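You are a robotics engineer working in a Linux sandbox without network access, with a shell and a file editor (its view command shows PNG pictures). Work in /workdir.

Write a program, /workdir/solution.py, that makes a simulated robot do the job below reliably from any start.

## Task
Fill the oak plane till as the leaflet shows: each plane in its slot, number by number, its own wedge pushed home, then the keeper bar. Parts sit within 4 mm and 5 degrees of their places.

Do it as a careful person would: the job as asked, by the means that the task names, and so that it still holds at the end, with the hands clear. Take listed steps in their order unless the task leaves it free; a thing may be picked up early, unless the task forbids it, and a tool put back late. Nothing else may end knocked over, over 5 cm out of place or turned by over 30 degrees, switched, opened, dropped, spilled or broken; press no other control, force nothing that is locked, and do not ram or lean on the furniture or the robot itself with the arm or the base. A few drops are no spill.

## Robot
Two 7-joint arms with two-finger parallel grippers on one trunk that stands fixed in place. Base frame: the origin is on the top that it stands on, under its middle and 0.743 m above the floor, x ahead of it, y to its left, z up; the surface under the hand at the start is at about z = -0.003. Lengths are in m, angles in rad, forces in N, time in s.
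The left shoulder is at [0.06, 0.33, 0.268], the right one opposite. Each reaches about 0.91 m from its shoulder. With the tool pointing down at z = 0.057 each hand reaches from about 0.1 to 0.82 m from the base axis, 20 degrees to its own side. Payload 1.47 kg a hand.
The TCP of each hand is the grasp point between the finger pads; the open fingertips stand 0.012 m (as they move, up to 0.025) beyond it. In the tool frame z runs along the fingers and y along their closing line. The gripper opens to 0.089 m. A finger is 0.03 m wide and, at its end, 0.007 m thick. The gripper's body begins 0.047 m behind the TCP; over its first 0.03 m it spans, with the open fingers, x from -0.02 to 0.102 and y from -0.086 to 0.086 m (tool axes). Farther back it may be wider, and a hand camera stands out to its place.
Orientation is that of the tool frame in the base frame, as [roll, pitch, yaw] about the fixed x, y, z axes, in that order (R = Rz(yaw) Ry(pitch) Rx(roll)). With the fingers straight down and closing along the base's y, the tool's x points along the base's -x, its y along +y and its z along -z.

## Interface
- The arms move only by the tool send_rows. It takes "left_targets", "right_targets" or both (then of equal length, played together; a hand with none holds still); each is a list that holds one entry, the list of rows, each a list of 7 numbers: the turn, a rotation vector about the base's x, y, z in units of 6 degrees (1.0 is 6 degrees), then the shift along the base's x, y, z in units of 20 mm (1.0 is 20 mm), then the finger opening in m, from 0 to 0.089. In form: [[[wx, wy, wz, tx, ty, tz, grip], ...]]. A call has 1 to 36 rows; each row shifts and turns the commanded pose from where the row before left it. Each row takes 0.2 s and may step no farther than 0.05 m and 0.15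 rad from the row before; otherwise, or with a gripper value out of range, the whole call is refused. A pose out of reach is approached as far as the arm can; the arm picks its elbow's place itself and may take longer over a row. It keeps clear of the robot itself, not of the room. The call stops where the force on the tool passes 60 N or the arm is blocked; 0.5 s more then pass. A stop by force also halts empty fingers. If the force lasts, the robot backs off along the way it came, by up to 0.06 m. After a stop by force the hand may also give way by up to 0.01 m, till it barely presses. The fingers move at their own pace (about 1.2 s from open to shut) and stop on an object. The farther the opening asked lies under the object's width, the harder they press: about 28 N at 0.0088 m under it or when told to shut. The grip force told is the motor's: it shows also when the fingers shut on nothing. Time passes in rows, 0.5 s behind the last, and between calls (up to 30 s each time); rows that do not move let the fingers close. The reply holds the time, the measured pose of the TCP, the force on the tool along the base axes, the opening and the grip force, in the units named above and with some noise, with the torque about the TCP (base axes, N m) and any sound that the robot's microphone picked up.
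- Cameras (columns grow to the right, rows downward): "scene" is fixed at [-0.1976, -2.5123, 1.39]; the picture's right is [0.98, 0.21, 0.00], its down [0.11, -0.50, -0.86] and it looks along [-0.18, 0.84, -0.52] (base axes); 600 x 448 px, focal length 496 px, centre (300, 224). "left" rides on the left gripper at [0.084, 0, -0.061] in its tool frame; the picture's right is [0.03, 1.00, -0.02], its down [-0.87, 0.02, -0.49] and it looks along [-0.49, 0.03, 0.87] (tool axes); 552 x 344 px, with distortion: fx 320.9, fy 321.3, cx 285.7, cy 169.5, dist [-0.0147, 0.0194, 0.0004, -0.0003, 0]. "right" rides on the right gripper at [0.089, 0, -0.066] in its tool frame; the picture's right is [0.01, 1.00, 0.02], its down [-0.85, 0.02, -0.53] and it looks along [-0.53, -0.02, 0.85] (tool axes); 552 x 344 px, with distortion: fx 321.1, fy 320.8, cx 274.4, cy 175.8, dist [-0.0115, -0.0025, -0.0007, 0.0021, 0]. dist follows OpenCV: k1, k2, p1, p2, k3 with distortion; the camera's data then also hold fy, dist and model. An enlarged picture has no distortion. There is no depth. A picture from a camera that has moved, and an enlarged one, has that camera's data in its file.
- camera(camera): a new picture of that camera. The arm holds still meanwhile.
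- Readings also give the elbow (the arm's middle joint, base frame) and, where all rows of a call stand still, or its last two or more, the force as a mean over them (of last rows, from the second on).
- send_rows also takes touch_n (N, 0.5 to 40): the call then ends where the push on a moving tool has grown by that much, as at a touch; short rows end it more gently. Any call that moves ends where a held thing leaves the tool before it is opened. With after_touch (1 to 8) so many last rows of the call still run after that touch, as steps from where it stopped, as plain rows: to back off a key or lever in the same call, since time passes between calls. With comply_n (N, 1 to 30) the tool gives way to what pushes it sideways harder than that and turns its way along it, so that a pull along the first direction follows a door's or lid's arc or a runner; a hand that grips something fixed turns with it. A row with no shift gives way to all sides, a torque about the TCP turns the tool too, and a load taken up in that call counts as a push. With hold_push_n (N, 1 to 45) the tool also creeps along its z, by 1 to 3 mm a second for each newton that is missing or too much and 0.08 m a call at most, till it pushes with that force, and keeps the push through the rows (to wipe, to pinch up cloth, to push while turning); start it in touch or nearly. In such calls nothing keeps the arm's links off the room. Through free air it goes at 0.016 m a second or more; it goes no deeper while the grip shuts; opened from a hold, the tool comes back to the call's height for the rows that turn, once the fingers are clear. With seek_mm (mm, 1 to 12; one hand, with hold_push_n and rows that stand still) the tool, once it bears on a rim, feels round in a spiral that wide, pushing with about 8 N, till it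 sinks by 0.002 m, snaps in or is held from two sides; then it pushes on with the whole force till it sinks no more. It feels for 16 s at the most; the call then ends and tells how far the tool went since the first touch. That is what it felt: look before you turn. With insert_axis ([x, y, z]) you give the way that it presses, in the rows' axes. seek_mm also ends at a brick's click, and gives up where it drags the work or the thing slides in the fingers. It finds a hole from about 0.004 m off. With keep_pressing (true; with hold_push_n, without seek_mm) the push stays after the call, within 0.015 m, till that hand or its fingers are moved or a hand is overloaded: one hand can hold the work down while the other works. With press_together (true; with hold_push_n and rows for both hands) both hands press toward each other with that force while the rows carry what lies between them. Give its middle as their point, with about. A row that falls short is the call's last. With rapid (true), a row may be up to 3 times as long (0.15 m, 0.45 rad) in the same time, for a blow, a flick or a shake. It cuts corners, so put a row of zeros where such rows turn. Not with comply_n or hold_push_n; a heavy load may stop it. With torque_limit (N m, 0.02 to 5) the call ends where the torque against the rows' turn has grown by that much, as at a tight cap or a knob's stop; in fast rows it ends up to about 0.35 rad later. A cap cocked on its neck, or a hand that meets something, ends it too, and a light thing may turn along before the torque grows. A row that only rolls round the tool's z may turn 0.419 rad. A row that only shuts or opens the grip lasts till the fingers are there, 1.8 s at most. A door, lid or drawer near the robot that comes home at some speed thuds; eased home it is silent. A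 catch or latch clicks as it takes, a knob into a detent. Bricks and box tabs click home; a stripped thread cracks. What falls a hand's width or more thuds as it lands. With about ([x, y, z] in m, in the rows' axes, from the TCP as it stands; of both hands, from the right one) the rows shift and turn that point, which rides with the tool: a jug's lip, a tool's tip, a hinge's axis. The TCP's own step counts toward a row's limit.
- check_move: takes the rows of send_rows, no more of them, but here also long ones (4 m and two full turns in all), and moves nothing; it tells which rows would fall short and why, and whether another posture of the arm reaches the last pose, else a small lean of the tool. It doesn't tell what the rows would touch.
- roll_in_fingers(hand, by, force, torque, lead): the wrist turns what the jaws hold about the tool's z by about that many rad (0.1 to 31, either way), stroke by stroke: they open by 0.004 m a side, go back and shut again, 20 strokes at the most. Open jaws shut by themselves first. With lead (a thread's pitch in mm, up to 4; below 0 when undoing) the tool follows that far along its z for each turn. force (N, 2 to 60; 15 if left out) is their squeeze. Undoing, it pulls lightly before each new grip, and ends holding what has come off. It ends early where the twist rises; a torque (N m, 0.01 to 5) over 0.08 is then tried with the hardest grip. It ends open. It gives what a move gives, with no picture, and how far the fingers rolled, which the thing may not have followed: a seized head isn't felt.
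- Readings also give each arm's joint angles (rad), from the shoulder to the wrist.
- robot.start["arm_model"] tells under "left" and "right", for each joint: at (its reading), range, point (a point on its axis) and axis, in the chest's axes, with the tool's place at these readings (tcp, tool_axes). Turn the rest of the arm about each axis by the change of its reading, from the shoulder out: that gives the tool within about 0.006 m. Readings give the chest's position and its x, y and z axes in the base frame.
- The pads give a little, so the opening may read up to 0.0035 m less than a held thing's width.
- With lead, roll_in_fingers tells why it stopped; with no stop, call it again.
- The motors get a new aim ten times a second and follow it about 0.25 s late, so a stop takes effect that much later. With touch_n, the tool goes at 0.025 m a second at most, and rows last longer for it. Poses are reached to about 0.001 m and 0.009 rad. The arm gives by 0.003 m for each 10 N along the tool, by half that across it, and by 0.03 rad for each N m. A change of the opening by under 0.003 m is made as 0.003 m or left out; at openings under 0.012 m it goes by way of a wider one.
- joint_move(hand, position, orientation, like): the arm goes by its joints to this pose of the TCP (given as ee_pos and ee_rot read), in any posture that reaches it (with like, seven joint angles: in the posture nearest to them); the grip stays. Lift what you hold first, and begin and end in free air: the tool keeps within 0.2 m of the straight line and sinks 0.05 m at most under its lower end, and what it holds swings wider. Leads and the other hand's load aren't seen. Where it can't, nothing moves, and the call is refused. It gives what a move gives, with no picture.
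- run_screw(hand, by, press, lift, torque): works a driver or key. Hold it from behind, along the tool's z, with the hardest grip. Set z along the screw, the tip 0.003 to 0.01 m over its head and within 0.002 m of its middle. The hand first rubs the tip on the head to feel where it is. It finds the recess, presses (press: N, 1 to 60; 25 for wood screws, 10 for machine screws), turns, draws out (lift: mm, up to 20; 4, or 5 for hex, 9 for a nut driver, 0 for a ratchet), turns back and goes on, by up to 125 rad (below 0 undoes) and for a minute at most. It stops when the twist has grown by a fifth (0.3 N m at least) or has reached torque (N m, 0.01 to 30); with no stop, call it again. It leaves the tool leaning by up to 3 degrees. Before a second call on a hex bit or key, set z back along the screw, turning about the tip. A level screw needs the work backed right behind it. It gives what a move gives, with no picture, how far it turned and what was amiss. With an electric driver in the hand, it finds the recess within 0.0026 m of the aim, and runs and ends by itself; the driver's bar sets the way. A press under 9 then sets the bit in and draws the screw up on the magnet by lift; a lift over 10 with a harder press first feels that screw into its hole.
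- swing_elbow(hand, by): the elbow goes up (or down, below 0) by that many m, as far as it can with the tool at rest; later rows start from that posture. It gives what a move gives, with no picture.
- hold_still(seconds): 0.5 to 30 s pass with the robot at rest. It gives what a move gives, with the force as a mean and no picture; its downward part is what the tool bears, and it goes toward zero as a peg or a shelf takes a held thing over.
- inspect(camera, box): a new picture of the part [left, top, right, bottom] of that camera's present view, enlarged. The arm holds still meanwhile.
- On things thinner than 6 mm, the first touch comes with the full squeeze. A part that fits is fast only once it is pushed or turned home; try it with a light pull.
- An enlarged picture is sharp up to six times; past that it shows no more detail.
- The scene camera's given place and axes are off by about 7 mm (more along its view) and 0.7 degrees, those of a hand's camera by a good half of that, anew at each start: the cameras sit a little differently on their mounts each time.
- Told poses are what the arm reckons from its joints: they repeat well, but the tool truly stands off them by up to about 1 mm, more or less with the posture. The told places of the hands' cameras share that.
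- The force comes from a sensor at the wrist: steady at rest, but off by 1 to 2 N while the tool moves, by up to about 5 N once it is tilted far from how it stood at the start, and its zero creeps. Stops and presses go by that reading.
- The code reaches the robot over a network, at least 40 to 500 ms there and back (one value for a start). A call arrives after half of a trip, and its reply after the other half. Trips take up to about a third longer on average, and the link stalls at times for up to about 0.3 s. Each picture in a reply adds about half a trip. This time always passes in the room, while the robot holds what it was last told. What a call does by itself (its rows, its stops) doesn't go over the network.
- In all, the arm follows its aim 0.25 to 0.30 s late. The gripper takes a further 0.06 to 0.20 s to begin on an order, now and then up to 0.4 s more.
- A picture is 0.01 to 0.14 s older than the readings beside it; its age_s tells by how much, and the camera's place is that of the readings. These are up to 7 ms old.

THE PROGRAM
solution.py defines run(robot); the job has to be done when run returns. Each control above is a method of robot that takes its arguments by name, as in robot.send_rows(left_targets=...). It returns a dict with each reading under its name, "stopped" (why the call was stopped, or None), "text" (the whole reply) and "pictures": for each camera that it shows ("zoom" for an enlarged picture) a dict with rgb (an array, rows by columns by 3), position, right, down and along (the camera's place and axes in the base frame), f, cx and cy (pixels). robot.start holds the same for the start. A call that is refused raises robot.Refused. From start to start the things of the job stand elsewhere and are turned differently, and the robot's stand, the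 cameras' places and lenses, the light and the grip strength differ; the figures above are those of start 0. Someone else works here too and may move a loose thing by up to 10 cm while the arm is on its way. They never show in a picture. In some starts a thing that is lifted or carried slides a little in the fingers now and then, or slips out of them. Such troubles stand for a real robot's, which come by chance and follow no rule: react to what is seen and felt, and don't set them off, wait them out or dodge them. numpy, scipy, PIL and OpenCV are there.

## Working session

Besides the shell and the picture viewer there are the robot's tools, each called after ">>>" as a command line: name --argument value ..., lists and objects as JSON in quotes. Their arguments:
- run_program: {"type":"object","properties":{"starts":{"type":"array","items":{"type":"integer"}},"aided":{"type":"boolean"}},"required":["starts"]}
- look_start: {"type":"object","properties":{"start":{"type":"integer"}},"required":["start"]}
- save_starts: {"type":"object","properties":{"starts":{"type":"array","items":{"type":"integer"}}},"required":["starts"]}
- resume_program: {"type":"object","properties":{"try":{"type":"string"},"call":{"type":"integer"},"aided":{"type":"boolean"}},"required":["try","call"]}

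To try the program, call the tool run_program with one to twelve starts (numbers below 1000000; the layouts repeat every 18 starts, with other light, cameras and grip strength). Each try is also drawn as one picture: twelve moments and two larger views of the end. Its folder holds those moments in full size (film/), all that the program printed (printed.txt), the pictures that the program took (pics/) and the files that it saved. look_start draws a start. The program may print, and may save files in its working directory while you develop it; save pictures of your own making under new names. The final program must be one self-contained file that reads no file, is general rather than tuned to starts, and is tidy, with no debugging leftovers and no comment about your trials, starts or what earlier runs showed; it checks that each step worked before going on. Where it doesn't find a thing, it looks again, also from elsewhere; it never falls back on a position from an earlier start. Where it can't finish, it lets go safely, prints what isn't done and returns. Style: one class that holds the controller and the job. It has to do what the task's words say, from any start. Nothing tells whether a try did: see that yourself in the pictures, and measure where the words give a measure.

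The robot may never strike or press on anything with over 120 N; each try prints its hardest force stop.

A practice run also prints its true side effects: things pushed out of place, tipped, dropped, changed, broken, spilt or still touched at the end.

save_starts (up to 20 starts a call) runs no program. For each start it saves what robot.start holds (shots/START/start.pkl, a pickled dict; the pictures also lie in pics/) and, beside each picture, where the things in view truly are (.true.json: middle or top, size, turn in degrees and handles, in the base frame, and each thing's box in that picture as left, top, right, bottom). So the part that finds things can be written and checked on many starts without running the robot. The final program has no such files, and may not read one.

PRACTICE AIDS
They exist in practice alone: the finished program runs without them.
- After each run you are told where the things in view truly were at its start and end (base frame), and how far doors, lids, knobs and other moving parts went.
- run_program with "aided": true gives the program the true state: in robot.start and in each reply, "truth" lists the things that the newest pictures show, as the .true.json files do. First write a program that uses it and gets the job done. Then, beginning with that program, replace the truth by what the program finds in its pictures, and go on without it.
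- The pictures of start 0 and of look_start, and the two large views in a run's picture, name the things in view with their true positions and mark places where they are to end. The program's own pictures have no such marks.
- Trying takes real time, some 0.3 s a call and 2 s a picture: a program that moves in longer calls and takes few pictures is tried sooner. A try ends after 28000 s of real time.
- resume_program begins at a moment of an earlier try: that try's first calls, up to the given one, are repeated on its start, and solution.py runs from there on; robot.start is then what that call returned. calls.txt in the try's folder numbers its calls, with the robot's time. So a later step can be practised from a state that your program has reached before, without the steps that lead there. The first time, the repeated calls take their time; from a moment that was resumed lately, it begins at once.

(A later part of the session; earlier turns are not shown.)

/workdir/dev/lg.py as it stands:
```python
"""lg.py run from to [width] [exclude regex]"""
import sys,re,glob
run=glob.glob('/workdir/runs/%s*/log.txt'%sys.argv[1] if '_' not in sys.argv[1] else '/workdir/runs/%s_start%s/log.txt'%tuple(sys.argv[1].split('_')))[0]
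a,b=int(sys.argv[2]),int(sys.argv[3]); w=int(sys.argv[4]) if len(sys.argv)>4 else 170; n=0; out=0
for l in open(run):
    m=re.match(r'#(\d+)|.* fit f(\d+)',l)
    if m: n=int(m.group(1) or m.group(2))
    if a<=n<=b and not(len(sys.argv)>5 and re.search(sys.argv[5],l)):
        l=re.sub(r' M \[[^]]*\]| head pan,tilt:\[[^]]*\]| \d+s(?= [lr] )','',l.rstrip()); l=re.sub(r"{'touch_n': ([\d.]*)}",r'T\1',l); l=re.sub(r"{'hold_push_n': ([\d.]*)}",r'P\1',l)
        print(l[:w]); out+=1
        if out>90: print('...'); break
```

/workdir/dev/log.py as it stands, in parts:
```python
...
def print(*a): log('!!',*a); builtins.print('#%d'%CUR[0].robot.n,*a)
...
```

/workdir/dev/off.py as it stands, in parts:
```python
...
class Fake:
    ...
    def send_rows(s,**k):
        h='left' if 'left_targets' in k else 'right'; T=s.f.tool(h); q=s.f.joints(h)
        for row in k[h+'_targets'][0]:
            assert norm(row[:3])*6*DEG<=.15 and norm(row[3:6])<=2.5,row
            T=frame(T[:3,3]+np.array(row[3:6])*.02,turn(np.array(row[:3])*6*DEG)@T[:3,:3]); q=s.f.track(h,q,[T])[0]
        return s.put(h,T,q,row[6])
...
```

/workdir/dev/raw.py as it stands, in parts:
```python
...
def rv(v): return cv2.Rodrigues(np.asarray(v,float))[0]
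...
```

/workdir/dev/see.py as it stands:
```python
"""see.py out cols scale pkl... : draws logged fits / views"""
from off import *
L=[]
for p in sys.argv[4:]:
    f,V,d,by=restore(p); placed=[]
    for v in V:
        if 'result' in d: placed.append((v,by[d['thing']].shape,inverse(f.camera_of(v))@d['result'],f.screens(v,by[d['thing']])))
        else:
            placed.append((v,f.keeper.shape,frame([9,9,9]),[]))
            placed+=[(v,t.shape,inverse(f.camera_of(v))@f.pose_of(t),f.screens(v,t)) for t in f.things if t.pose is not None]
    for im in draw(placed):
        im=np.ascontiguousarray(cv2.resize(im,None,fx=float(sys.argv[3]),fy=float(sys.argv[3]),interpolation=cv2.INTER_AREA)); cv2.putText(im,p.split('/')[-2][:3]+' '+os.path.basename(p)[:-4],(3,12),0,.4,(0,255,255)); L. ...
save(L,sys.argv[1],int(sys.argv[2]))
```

```bash
cd /workdir && sed -i "s/| head pan,tilt/| stops so far.*| head pan,tilt/" dev/lg.py; python3 dev/lg.py 017_5 206 246 160 'reg |oak_till|TRUE' | head -60; echo; python3 dev/lg.py 017_5 330 345 160 'reg |oak_till'
```

```text
 fit f0207_orange_plane measure_place share 0.82 of 51 change [0.1 -0.1 -0. 0. 0. 0. ] ERR [-2.9 -0. -0.4] -0.1
 fit f0207_orange_wedge in_hand share 0.85 of 43 change [0. 0.3 0.2 0. 0.1 -0. ] ERR [-0.3 -0.3 -0.3] -0.3
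#208 r line_up<enter 3 [248. 72.4 215.6] [-180. 44.4 2.7] F [0.1,-0.2,0.7] g 10.4 24
#209 r enter<put_in 14 T6 [257. 72.1 198.4] [179.9 44.5 3.2] F [-0.4,-0.2,2.8] g 10.4 24
 fit f0211_orange_plane measure_place share 0.76 of 56 change [0. -0.1 -0. 0. 0. -0. ] ERR [-2.7 -0.2 -0.5] -0.0
 fit f0211_orange_wedge in_hand share 0.87 of 43 change [0.4 -0.1 0.1 0. -0.3 -0. ] ERR [0.1 -0.6 -0.6] 0.2
#212 r drive<put_in 23 T22 [289.2 74.2 154.7] [179.8 45.2 3.3] F [-1.5,0.3,4.6] g 10.4 24 STOP row 22 : touch
#213 r drive<put_in 1 [288.7 73.5 155.3] [179.9 44.9 2.8] F [2.1,1.0,1.6] g 10.4 24
#214 r set_fingers<let_go 1 [287.1 73.3 154.5] [179.9 44.9 2.8] F [-0.3,-0.1,0.7] g 17.7 0
 MOVED orange wedge [0.296,0.074,0.099] -177.0 55 [0.039,0.159] by [-2. 0. -1.]
#215 r let_go<put_in 5 [287. 73.2 214.6] [179.9 44.8 2.8] F [0.1,-0.7,0.2] g 17.7 0
 fit f0216_orange_plane measure_place share 0.86 of 40 change [-0.2 -0. 0. 0. 0. -0. ] ERR [-1.5 -0.2 -0.4] 0.0
 fit f0216_orange_wedge seat share 0.79 of 43 change [0.3 -0.1 0.6 0. 0.2 0. ] ERR [-0.1 0.1 -0.3] 0.0
 off place [0.3 -0.1 0.6 0. 0.2 0. ]
== cream wedge 0 #216
#217 l swing swing_to<go [270.1 495.7 480.3] dq 0.00 F [-0.3,0.5,0.2] g 88.9
 grip right (4,40,13,3,0) open 14
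#218 r set_fingers<pick 1 [287. 73.2 214.2] [179.9 44.9 2.8] F [0.0,-0.6,-0.2] g 25.5 0
#219 r pick<fetch 15 [411.7 -351.6 214.7] [179.9 -40.1 -15.8] F [0.1,-0.5,0.1] g 25.5 0
#220 r pick<fetch 4 [412.3 -351.9 137.8] [-179.8 -40.4 -16.2] F [0.2,-0.6,0.2] g 25.5 0
 fit f0221_cream_wedge pick share 0.91 of 43 change [0.2 -0.3 -0. 0. 0. -0. ] ERR [0.2 0. -0.1] 0.2
#222 r close_on<pick 6 [412.1 -351.2 76.9] [-179.9 -40.4 -15.8] F [0.4,0.1,0.0] g 25.5 0
#223 r close_on<pick 4 T6 [412.8 -350.9 37. ] [-179.9 -40.4 -15.8] F [0.3,-0.2,0.0] g 25.5 0
#224 r set_fingers<close_on 1 [412.4 -351.2 37. ] [-179.9 -40.2 -15.8] F [0.6,-0.3,0.8] g 12.0 24
#225 r pick<fetch 4 [412.4 -351.4 77.3] [-179.9 -40.2 -15.8] F [-0.3,-0.9,0.3] g 12.0 24
!! Trouble: the right arm has no free way.
#226 r go<set_down 4 [412.1 -351.4 137.5] [-179.9 -40.1 -15.8] F [0.6,-0.4,-0.2] g 12.0 24
#227 r go<set_down 6 [483. -280.1 137. ] [-179.6 -40.2 -0.3] F [0.2,-0.5,-0.1] g 12.0 24
#228 r go<set_down 4 [483.3 -280.5 82.1] [-179.6 -40.2 -0.4] F [-0.1,-0.7,0.0] g 12.0 24
#229 r set_down<empty_hands 14 T6 [482.9 -280.5 37. ] [-179.6 -40.1 -0.3] F [-0.6,0.3,1.0] g 12.0 23 STOP row 14 : touch
#230 r set_fingers<let_go 1 [483. -280.4 37. ] [179.7 -40.1 0.1] F [0.0,0.0,0.2] g 19.2 0
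#231 r let_go<set_down 5 [482.9 -280.4 96.9] [179.8 -40.2 0.1] F [0.5,-1.1,0.2] g 19.2 0
== cream wedge 1 #231
 grip right (4,40,13,3,0) open 14
#232 r set_fingers<pick 1 [483.3 -280.5 96.9] [179.8 -40.2 0.1] F [0.0,-0.8,0.3] g 26.5 0
#233 r swing swing_to<pick [483.7 -280.1 137.3] dq 0.12 F [0.3,-0.5,0.2] g 26.5
 fit f0234_cream_wedge pick share 0.89 of 43 change [-0.2 -0.5 0.1 0. 0. -0.1] ERR [-0.2 -0.5 0.1] -0.1
#235 r close_on<pick 5 [484.5 -280.5 77.3] [-179.7 -40. -0.1] F [-0.2,-0.1,0.1] g 26.5 0
#236 r close_on<pick 4 T6 [483.6 -280.4 37.3] [-179.7 -40.1 -0.1] F [0.2,-0.7,-0.3] g 26.5 0
#237 r set_fingers<close_on 1 [483.3 -279.6 37.2] [-179.9 -40. -0.1] F [0.6,-0.5,1.2] g 12.0 24
#238 r pick<fetch 4 [482.7 -280.5 76.6] [-180. -39.9 -0.1] F [0.1,-0.6,0.1] g 12.0 24
#239 r go<put_in 7 [482.7 -279.5 244.9] [179.9 -39.9 -0.2] F [0.3,-0.7,0.2] g 12.0 24
#240 joint_move REFUSED it found no way there; nothing moved
#241 r go<put_in 3 [483.1 -279.5 270.5] [179.8 -39.9 -0.3] F [0.4,-0.5,-0.4] g 12.0 23
#242 joint_move REFUSED it found no way there; nothing moved
#243 r go<put_in 3 [482.9 -279.3 296. ] [179.8 -39.9 -0.2] F [0.3,-0.3,-0.2] g 12.0 24
#244 joint_move REFUSED it found no way there; nothing moved
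!! Trouble: the right arm has no free way.
#245 r go<set_down 8 [483.3 -279.9 81.8] [-179.8 -39.9 -0.1] F [0.0,-0.6,0.2] g 12.0 24
#246 r set_down<empty_hands 14 T6 [484.4 -279.5 37.1] [-179.8 -40. -0.1] F [0.1,-0.2,0.1] g 12.0 24 STOP row 14 : touch

#330 r swing swing_to<go [269.9 -495.1 480. ] dq 0.01 F [-0.2,-0.5,0.3] g 19.2
 grip left (4,10,13,3,0) open 13
#331 l set_fingers<pick 1 [270. 494.7 480.1] [-180. 0.1 80. ] F [0.0,0.0,-0.2] g 26.8 0
#332 l swing swing_to<pick [277.7 -270.8 300.4] dq 0.02 F [-0.1,0.0,-0.1] g 26.8
#333 l pick<fetch 6 [277.9 -269. 143.1] [-179.9 -9.8 2.8] F [-0.2,0.0,-0.2] g 26.8 0
 fit f0334_red_wedge pick share 0.88 of 42 change [-0.6 -1. -0.1 0. 0. -0.3] ERR [-0.7 -0.4 -0.2] 0.3
#335 l close_on<pick 6 [276.9 -270.2 83.8] [180. -10.3 2.2] F [0.1,0.1,-0.3] g 26.8 0
#336 l close_on<pick 4 T6 [276.9 -270.6 44.1] [180. -10.3 2.2] F [-0.3,0.2,-0.1] g 26.8 0
#337 l set_fingers<close_on 1 [276.9 -270.5 43.7] [-179.9 -9.8 2.2] F [-0.3,0.2,-0.3] g 13.5 24
#338 l pick<fetch 4 [276.7 -270.5 83.4] [-180. -9.9 2.2] F [-0.1,-0.1,-2.4] g 13.5 23
 TRUE red wedge [0.328,-0.269,0.059] -178.0 0 [0.047,0.072] by [0. -1. 40.]
 MOVED brown wedge [0.326,-0.227,0.059] -178.0 0 [0.046,0.071] by [0. 0. 40.]
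 MOVED wedge rest [0.325,-0.269,0.045] -88.0 0 [0.038,0.052] by [0. -1. 40.]
#339 l go<put_in 6 [276.3 -270.1 214.8] [180. -10. 2.2] F [0.1,0.0,-2.4] g 13.5 24
 TRUE red wedge [0.328,-0.268,0.19] -178.0 0 [0.178,0.203] by [0. 1. 131.]
 MOVED brown wedge [0.326,-0.226,0.19] -178.0 0 [0.177,0.202] by [0. 1. 131.]
 MOVED wedge rest [0.325,-0.268,0.176] -88.0 0 [0.169,0.184] by [0. 1. 131.]
#340 l go<put_in 9 [248.5 -48.9 244.7] [176.5 44.8 -0.1] F [-2.7,-19.6,9.4] g 17.9 24
 MOVED cream plane [0.312,0.026,0.06] -177.0 7 [0.021,0.098] by [0. 4. 2.]
 MOVED cream wedge [0.299,0.032,0.1] 169.0 56 [0.04,0.16] by [-1. 11. 1.]
 TRUE red wedge [0.261,-0.061,0.191] 162.0 51 [0.134,0.249] by [-67. 207. 1.]
 MOVED brown wedge [0.265,-0.022,0.184] 162.0 51 [0.126,0.242] by [-61. 204. -6.]
 MOVED wedge rest [0.248,-0.062,0.184] -97.0 51 [0.118,0.25] by [-77. 206. 8.]
!! Trouble: the left arm has no free way.
#341 l go<set_down 3 [250.9 -41.1 263.1] [178.2 44.6 1.3] F [0.6,-3.4,-1.7] g 19.5 24
 MOVED cream plane [0.312,0.026,0.06] -177.0 6 [0.021,0.098] by [0. 0. 0.]
 MOVED cream wedge [0.299,0.03,0.1] 171.0 55 [0.04,0.16] by [0. -2. 0.]
 TRUE red wedge [0.262,-0.057,0.209] 155.0 54 [0.151,0.266] by [1. 4. 18.]
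 MOVED brown wedge [0.264,-0.018,0.196] 155.0 54 [0.138,0.254] by [-1. 4. 12.]
 MOVED wedge rest [0.249,-0.058,0.202] -94.0 54 [0.124,0.281] by [1. 4. 18.]
#342 l go<set_down 3 [250.7 -38.6 286.4] [179.2 44.7 2.2] F [0.1,-1.9,-2.4] g 18.7 24
 TRUE red wedge [0.26,-0.052,0.23] 159.0 57 [0.171,0.29] by [-2. 5. 21.]
 MOVED brown wedge [0.258,-0.013,0.217] 159.0 58 [0.158,0.277] by [-6. 5. 21.]
 MOVED wedge rest [0.247,-0.054,0.225] -87.0 58 [0.144,0.305] by [-2. 4. 23.]
#343 l go<set_down 16 [321.2 56.8 286.1] [-168.4 30.1 21.4] F [-0.2,-0.1,-0.6] g 0.0 20 STOP row 5 : the held thing left the tool
 MOVED cream plane [0.312,0.023,0.058] -177.0 0 [0.021,0.095] by [0. -3. -2.]
 MOVED cream wedge [0.3,0.023,0.099] -180.0 55 [0.039,0.159] by [1. -7. -1.]
 TRUE red wedge [0.345,-0.08,0.131] -142.0 9 [0.117,0.144] by [85. -28. -99.]
 MOVED brown wedge [0.32,-0.048,0.124] -142.0 9 [0.11,0.137] by [62. -35. -93.]
 MOVED wedge rest [0.344,-0.084,0.117] -52.0 9 [0.094,0.139] by [97. -30. -108.]
!! Trouble: the red wedge slipped out of the left hand.
#344 l set_fingers<let_go 1 [321.3 56.5 285.8] [-168.4 29.8 21.3] F [-0.3,0.1,-0.3] g 8.1 0
#345 l let_go<empty_hands 5 [323.5 47.3 345.6] [-168.3 30. 21.3] F [-0.3,-0.1,-0.2] g 8.1 0
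== red wedge 2 #345
```

```bash
cd /workdir && grep -c "MOVED wedge rest" runs/01[678]_start*/log.txt | grep -v ':0'; python3 dev/lg.py 018_13 303 326 160 'reg |oak_till|swing'; for s in 016_start0 016_start2 018_start12 018_start17; do grep -B3 -m2 "MOVED wedge rest" runs/$s/log.txt | cut -c1-150; done
```

```text
runs/016_start3/log.txt:1
runs/017_start5/log.txt:6
runs/018_start13/log.txt:20
 grip right (4,-10,13,3,0) open 14
#304 r set_fingers<pick 1 [270. -494.9 480.4] [-179.8 -0.2 -80.1] F [0.4,0.0,-0.1] g 28.8 0
#306 r pick<fetch 7 [255. -307.8 138. ] [180. 9.9 6.7] F [0.5,-0.3,-0.1] g 28.8 0
 fit f0307_brown_wedge pick share 0.78 of 27 change [-0.3 -0.1 -0.1 0. 0. -0. ] ERR [0.1 0.3 -0.6] -0.3
#308 r close_on<pick 6 [254.6 -307.8 79.1] [180. 9.9 6.7] F [0.1,0.0,0.0] g 28.8 0
#309 r close_on<pick 4 T6 [254.4 -307.7 38.4] [-180. 9.9 6.8] F [0.5,-0.3,0.1] g 28.8 0
#310 r set_fingers<close_on 1 [254.4 -307.7 38.5] [-180. 9.8 6.8] F [0.5,0.0,0.1] g 15.1 28
#311 r pick<fetch 4 [254.6 -307.7 78.5] [180. 10. 6.7] F [0.5,-0.4,-2.2] g 15.1 28
 TRUE brown wedge [0.3,-0.302,0.054] -173.0 0 [0.041,0.066] by [0. 0. 40.]
 MOVED wedge rest [0.297,-0.303,0.04] -83.0 0 [0.033,0.048] by [-1. 0. 40.]
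#312 r go<set_down 4 [254.9 -307.8 129.7] [180. 10. 6.7] F [0.6,-0.2,-1.9] g 15.1 28
 TRUE brown wedge [0.3,-0.302,0.105] -173.0 0 [0.093,0.118] by [0. 0. 51.]
 MOVED wedge rest [0.298,-0.303,0.092] -83.0 0 [0.084,0.099] by [1. 0. 52.]
#313 r go<set_down 8 [461.3 -296.9 129.2] [-179.9 10. -30.1] F [0.5,-0.4,-2.2] g 15.1 28
 TRUE brown wedge [0.501,-0.32,0.104] 150.0 1 [0.092,0.117] by [201. -18. -1.]
 MOVED wedge rest [0.499,-0.319,0.091] -120.0 0 [0.083,0.098] by [201. -16. -1.]
#314 r go<set_down 4 [460.2 -297.1 74. ] [-179.9 9.9 -30. ] F [0.9,-0.1,-1.7] g 15.1 28
 TRUE brown wedge [0.5,-0.32,0.049] 150.0 1 [0.037,0.062] by [-1. 0. -55.]
 MOVED wedge rest [0.497,-0.319,0.036] -120.0 0 [0.028,0.043] by [-2. 0. -55.]
#315 r set_down<fetch 14 T6 [459.3 -297.2 38.4] [-179.9 10. -30. ] F [0.3,-0.5,-1.7] g 15.1 28 STOP row 11 : touch
 TRUE brown wedge [0.499,-0.32,0.014] 150.0 0 [0.002,0.026] by [-1. 0. -35.]
 MOVED wedge rest [0.497,-0.318,0.0] -120.0 0 [-0.007,0.008] by [0. 1. -36.]
#316 r set_fingers<let_go 1 [460.3 -296.8 39. ] [-179.9 9.9 -30. ] F [0.2,-0.3,0.0] g 22.3 0
#317 r let_go<set_down 5 [459.5 -296.8 98.6] [-179.9 9.9 -30. ] F [0.3,-0.4,-0.1] g 22.3 0
 grip right (4,50,13,3,0) open 14
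#318 r set_fingers<pick 1 [459.6 -296.8 98.8] [-179.9 9.9 -30. ] F [0.6,-0.5,0.0] g 29.3 0
 fit f0320_brown_wedge pick share 0.69 of 44 change [-0.5 -0.4 0.1 0. 0. 0. ] ERR [0.4 0.1 -9.7] 0.0
#321 r close_on<pick 5 [449.4 -290.1 68.7] [179.9 -49.9 -30.1] F [0.5,-0.2,-0.5] g 29.3 0
#322 r close_on<pick 4 T6 [449.4 -291.4 35.1] [-180. -49.9 -29.7] F [-0.1,0.0,0.5] g 29.3 0 STOP row 4 : touch
#323 r close_on<pick 3 [449.6 -291. 69.4] [-179.9 -49.9 -30.2] F [0.6,-0.6,-0.3] g 29.3 0
!! Trouble: the fingers didn't get round the brown wedge.
== brown wedge 1 #323
#325 r set_fingers<aim_camera 1 [498.8 -289. 193.5] [-179.9 -3.8 89.9] F [0.4,-0.4,-0.2] g 88.8 0
```

```bash
cd /workdir/dev && ls ../runs/018_start13/ | grep -i wedge | tr '\n' ' ' | cut -c1-900; python3 see.py ../pics/a.png 2 1.1 ../runs/017_start5/f0334_red_wedge.pkl $(ls ../runs/018_start13/f03*_brown_wedge.pkl | head -1) $(ls ../runs/018_start12/f0*_brown_wedge.pkl | head -1)  $(ls ../runs/016_start0/f0*_red_wedge.pkl | head -1)
```

```text
f0151_black_wedge.pkl f0165_black_wedge.pkl f0176_black_wedge.pkl f0179_black_wedge.pkl f0187_black_wedge.pkl f0193_orange_wedge.pkl f0206_orange_wedge.pkl f0216_orange_wedge.pkl f0219_orange_wedge.pkl f0225_orange_wedge.pkl f0229_orange_wedge.pkl f0234_orange_wedge.pkl f0239_cream_wedge.pkl f0249_cream_wedge.pkl f0252_cream_wedge.pkl f0260_cream_wedge.pkl f0266_red_wedge.pkl f0280_red_wedge.pkl f0290_red_wedge.pkl f0293_red_wedge.pkl f0301_red_wedge.pkl f0307_brown_wedge.pkl f0320_brown_wedge.pkl f0333_brown_wedge.pkl f0352_brown_wedge.pkl f0393_brown_wedge.pkl v0033_black_wedge.pkl v0044_black_wedge.pkl v0329_brown_wedge.pkl v0361_brown_wedge.pkl v0368_brown_wedge.pkl v0375_brown_wedge.pkl v0382_brown_wedge.pkl v0389_brown_wedge.pkl 
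```

View /workdir/pics/a.png

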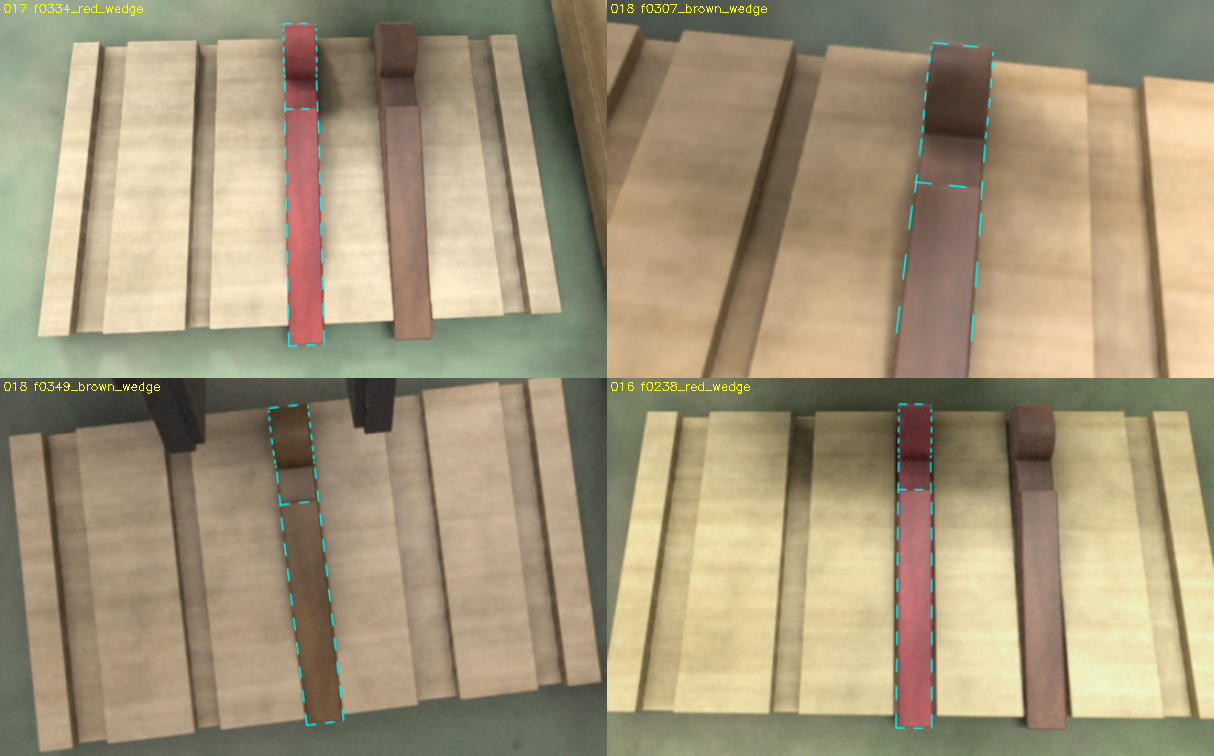

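```bash
cd /workdir && cat dev/raw.py - > solution.py <<'EOF'
def run(robot):
    h='right'; ax=rv([0,0,7*D])[:,0]; last=robot.start; F0=np.array(last[h+'_contact_force'])
    def go(rows):
        L=robot.send_rows(right_targets=[[[*map(float,ax*a/6),0,0,z/20,0] for a,z in rows]+[[0]*7]*3],about=[0,0,-.033])
        T={o['name']:o for o in robot.camera(camera=h)['truth']}
        print(np.array(L[h+'_ee_pos'])*1e3,np.degrees(L[h+'_ee_rot']),L[h+'_contact_force'],L[h+'_wrist_torque'],L[h+'_gripper_width'],*[(T[n]['centre'],T[n]['tilt'],T[n]['foot_top_z'][0]) for n in('brown wedge','wedge rest') if n in T])
        return L
    L=go([(0,0)]); print([l for l in L['text'].splitlines() if 'mean' in l],[k for k in L if 'mean' in k])
    go([(0,3)])
    for i in range(3):
        go([(4,0)]*2); go([(-4,0)]*4); go([(4,0)]*2+[(0,2)])
    go([(0,5)]*2)
EOF
```

```text
(no output)
```

>>> resume_program --try "018_start13" --call 310 --aided true

```text
start 13: the program ran to its end; ended at 705 s after 24 calls; force stops 0; side effects: tl wedge4 is still touched; picture: runs/023_start13/film.png
truly, at the start (base frame, m): black plane middle [0.366, 0.308, 0.03], turned 173.0 degrees; black wedge middle [0.305, -0.343, 0.014], turned -173.0 degrees; orange plane middle [0.283, 0.202, 0.03], turned 170.0 degrees; orange wedge middle [0.291, -0.221, 0.014], turned -173.0 degrees; cream plane middle [0.329, 0.5, 0.03], turned -132.0 degrees; cream wedge middle [0.42, -0.358, 0.005], turned 81.0 degrees; red plane middle [0.361, 0.379, 0.03], turned -173.0 degrees; red wedge middle [0.295, -0.262, 0.014], turned -173.0 degrees; brown plane middle [0.384, 0.255, 0.03], turned 173.0 degrees; brown wedge middle [0.3, -0.302, 0.014], turned -173.0 degrees; keeper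 bar middle [0.402, -0.525, 0.001], turned -164.0 degrees; leaflet middle [0.612, -0.004, 0.126], turned -97.0 degrees; oak plane till middle [0.335, -0.014, 0.053], turned -95.0 degrees
truly, at the end (base frame, m): black plane middle [0.349, 0.102, 0.052], turned 175.0 degrees; black wedge middle [0.336, 0.103, 0.093], turned 175.0 degrees; orange plane middle [0.345, 0.055, 0.052], turned 175.0 degrees; orange wedge middle [0.333, 0.057, 0.093], turned 175.0 degrees; cream plane middle [0.34, 0.002, 0.052], turned 175.0 degrees; cream wedge middle [0.327, 0.003, 0.094], turned 175.0 degrees; red plane middle [0.336, -0.055, 0.052], turned 175.0 degrees; red wedge middle [0.323, -0.054, 0.093], turned 175.0 degrees; brown plane middle [0.33, -0.119, 0.052], turned 176.0 degrees; brown wedge middle [0.301, -0.303, 0.028], turned -174.0 degrees; keeper bar middle [0.402, -0.525, 0.001], turned -164.0 degrees; wedge rest middle [0.298, -0.303, 0.015], turned -84.0 degrees; oak plane till middle [0.335, -0.014, 0.053], turned -95.0 degrees
[ 254.7 -307.8   38.4] [180.    9.8   6.7] [0.5, -0.2, -0.1] [0.04, 0.08, -0.03] 0.0151 ([0.3, -0.302, 0.014], 0, 0.001) ([0.298, -0.303, 0.0], 0, -0.007)
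['left_mean force: [0.01, -0.23, 0.14]', 'right_mean force: [0.46, -0.28, 0.14]'] ['left_mean force', 'right_mean force']
[ 254.6 -307.7   40.9] [180.   10.    6.8] [0.4, -0.3, -1.5] [0.03, 0.14, -0.02] 0.0151 ([0.3, -0.302, 0.016], 0, 0.003) ([0.297, -0.303, 0.002], 0, -0.005)
[ 255.7 -312.2   41.5] [-172.5    9.9    7.8] [-1.5, 0.9, 3.5] [-0.38, -0.07, -0.13] 0.0156 ([0.301, -0.303, 0.017], 3, 0.005) ([0.298, -0.303, 0.004], 2, -0.007)
[ 254.7 -303.8   40.1] [172.7   9.6   5.7] [-1.4, -2.0, 2.8] [0.44, 0.06, 0.13] 0.0161 ([0.301, -0.301, 0.016], 1, 0.004) ([0.298, -0.302, 0.003], 1, -0.007)
[ 254.8 -307.2   41.2] [179.8  10.1   6.6] [0.2, -0.6, -1.9] [0.08, 0.1, -0.03] 0.0151 ([0.3, -0.302, 0.016], 1, 0.003) ([0.298, -0.302, 0.003], 1, -0.007)
[ 255.4 -312.5   41.6] [-172.5   10.     7.9] [-0.6, 1.0, 2.5] [-0.24, -0.02, -0.05] 0.0156 ([0.301, -0.304, 0.018], 3, 0.005) ([0.298, -0.304, 0.005], 3, -0.007)
[ 254.3 -303.5   40.5] [172.3   9.6   5.4] [-1.0, -2.3, 3.3] [0.43, 0.04, 0.05] 0.0161 ([0.301, -0.301, 0.017], 2, 0.005) ([0.298, -0.302, 0.004], 2, -0.007)
[ 254.8 -307.9   40.8] [-179.8   10.2    6.7] [0.1, -0.4, -1.8] [0.03, 0.09, -0.03] 0.0151 ([0.3, -0.303, 0.017], 2, 0.004) ([0.298, -0.303, 0.003], 2, -0.007)
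[ 255.3 -312.    41.4] [-172.6    9.9    7.9] [-0.8, 1.1, 2.7] [-0.32, 0.01, -0.1] 0.0156 ([0.301, -0.304, 0.018], 3, 0.005) ([0.298, -0.303, 0.005], 3, -0.007)
[ 254.6 -303.4   40.5] [172.5   9.8   5.5] [-0.7, -2.0, 3.5] [0.54, 0.09, 0.05] 0.0161 ([0.301, -0.301, 0.018], 2, 0.005) ([0.298, -0.302, 0.004], 2, -0.007)
[ 254.9 -308.5   40.6] [-179.8   10.3    6.8] [0.4, -0.6, -1.7] [0.07, 0.13, -0.03] 0.0151 ([0.301, -0.303, 0.017], 2, 0.004) ([0.298, -0.303, 0.004], 2, -0.006)
[ 255.6 -308.5   51.5] [-179.8   10.2    6.8] [0.5, -0.3, -2.0] [0.03, 0.16, -0.02] 0.0151 ([0.301, -0.303, 0.028], 2, 0.015) ([0.298, -0.303, 0.015], 2, 0.004)
```

```bash
cd /workdir; wc -l src/*.py; cat dev/build.py; cat dev/ed.py
```

```text
  361 src/a_geometry.py
  258 src/b_pictures.py
  290 src/c_arms.py
  177 src/d_seeing.py
  196 src/e_finding.py
  421 src/f_job.py
 1703 total
import glob,sys
s=''.join(open(f).read() for f in sorted(glob.glob('/workdir/src/*.py')))
for f in sys.argv[1:]: s+='\n\n'+open(f'/workdir/dev/{f}.py').read()
open('/workdir/solution.py','w').write(s); compile(s,'solution.py','exec'); print(len(s.splitlines()),'lines')
def sub(p,*pairs):
    p='/workdir/'+p; s=open(p).read()
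    for a,b in zip(pairs[::2],pairs[1::2]):
        assert s.count(a)==1,(p,a[:70],s.count(a)); s=s.replace(a,b)
    open(p,'w').write(s)
def cut(p,a,b,new):
    p='/workdir/'+p; s=open(p).read(); assert s.count(a)==1,(a,s.count(a)); i=s.index(a); j=s.index(b,i) if b else len(s); open(p,'w').write(s[:i]+new+s[j:])
A,B,C,D,E,F=('src/%s.py'%n for n in('a_geometry','b_pictures','c_arms','d_seeing','e_finding','f_job'))
```

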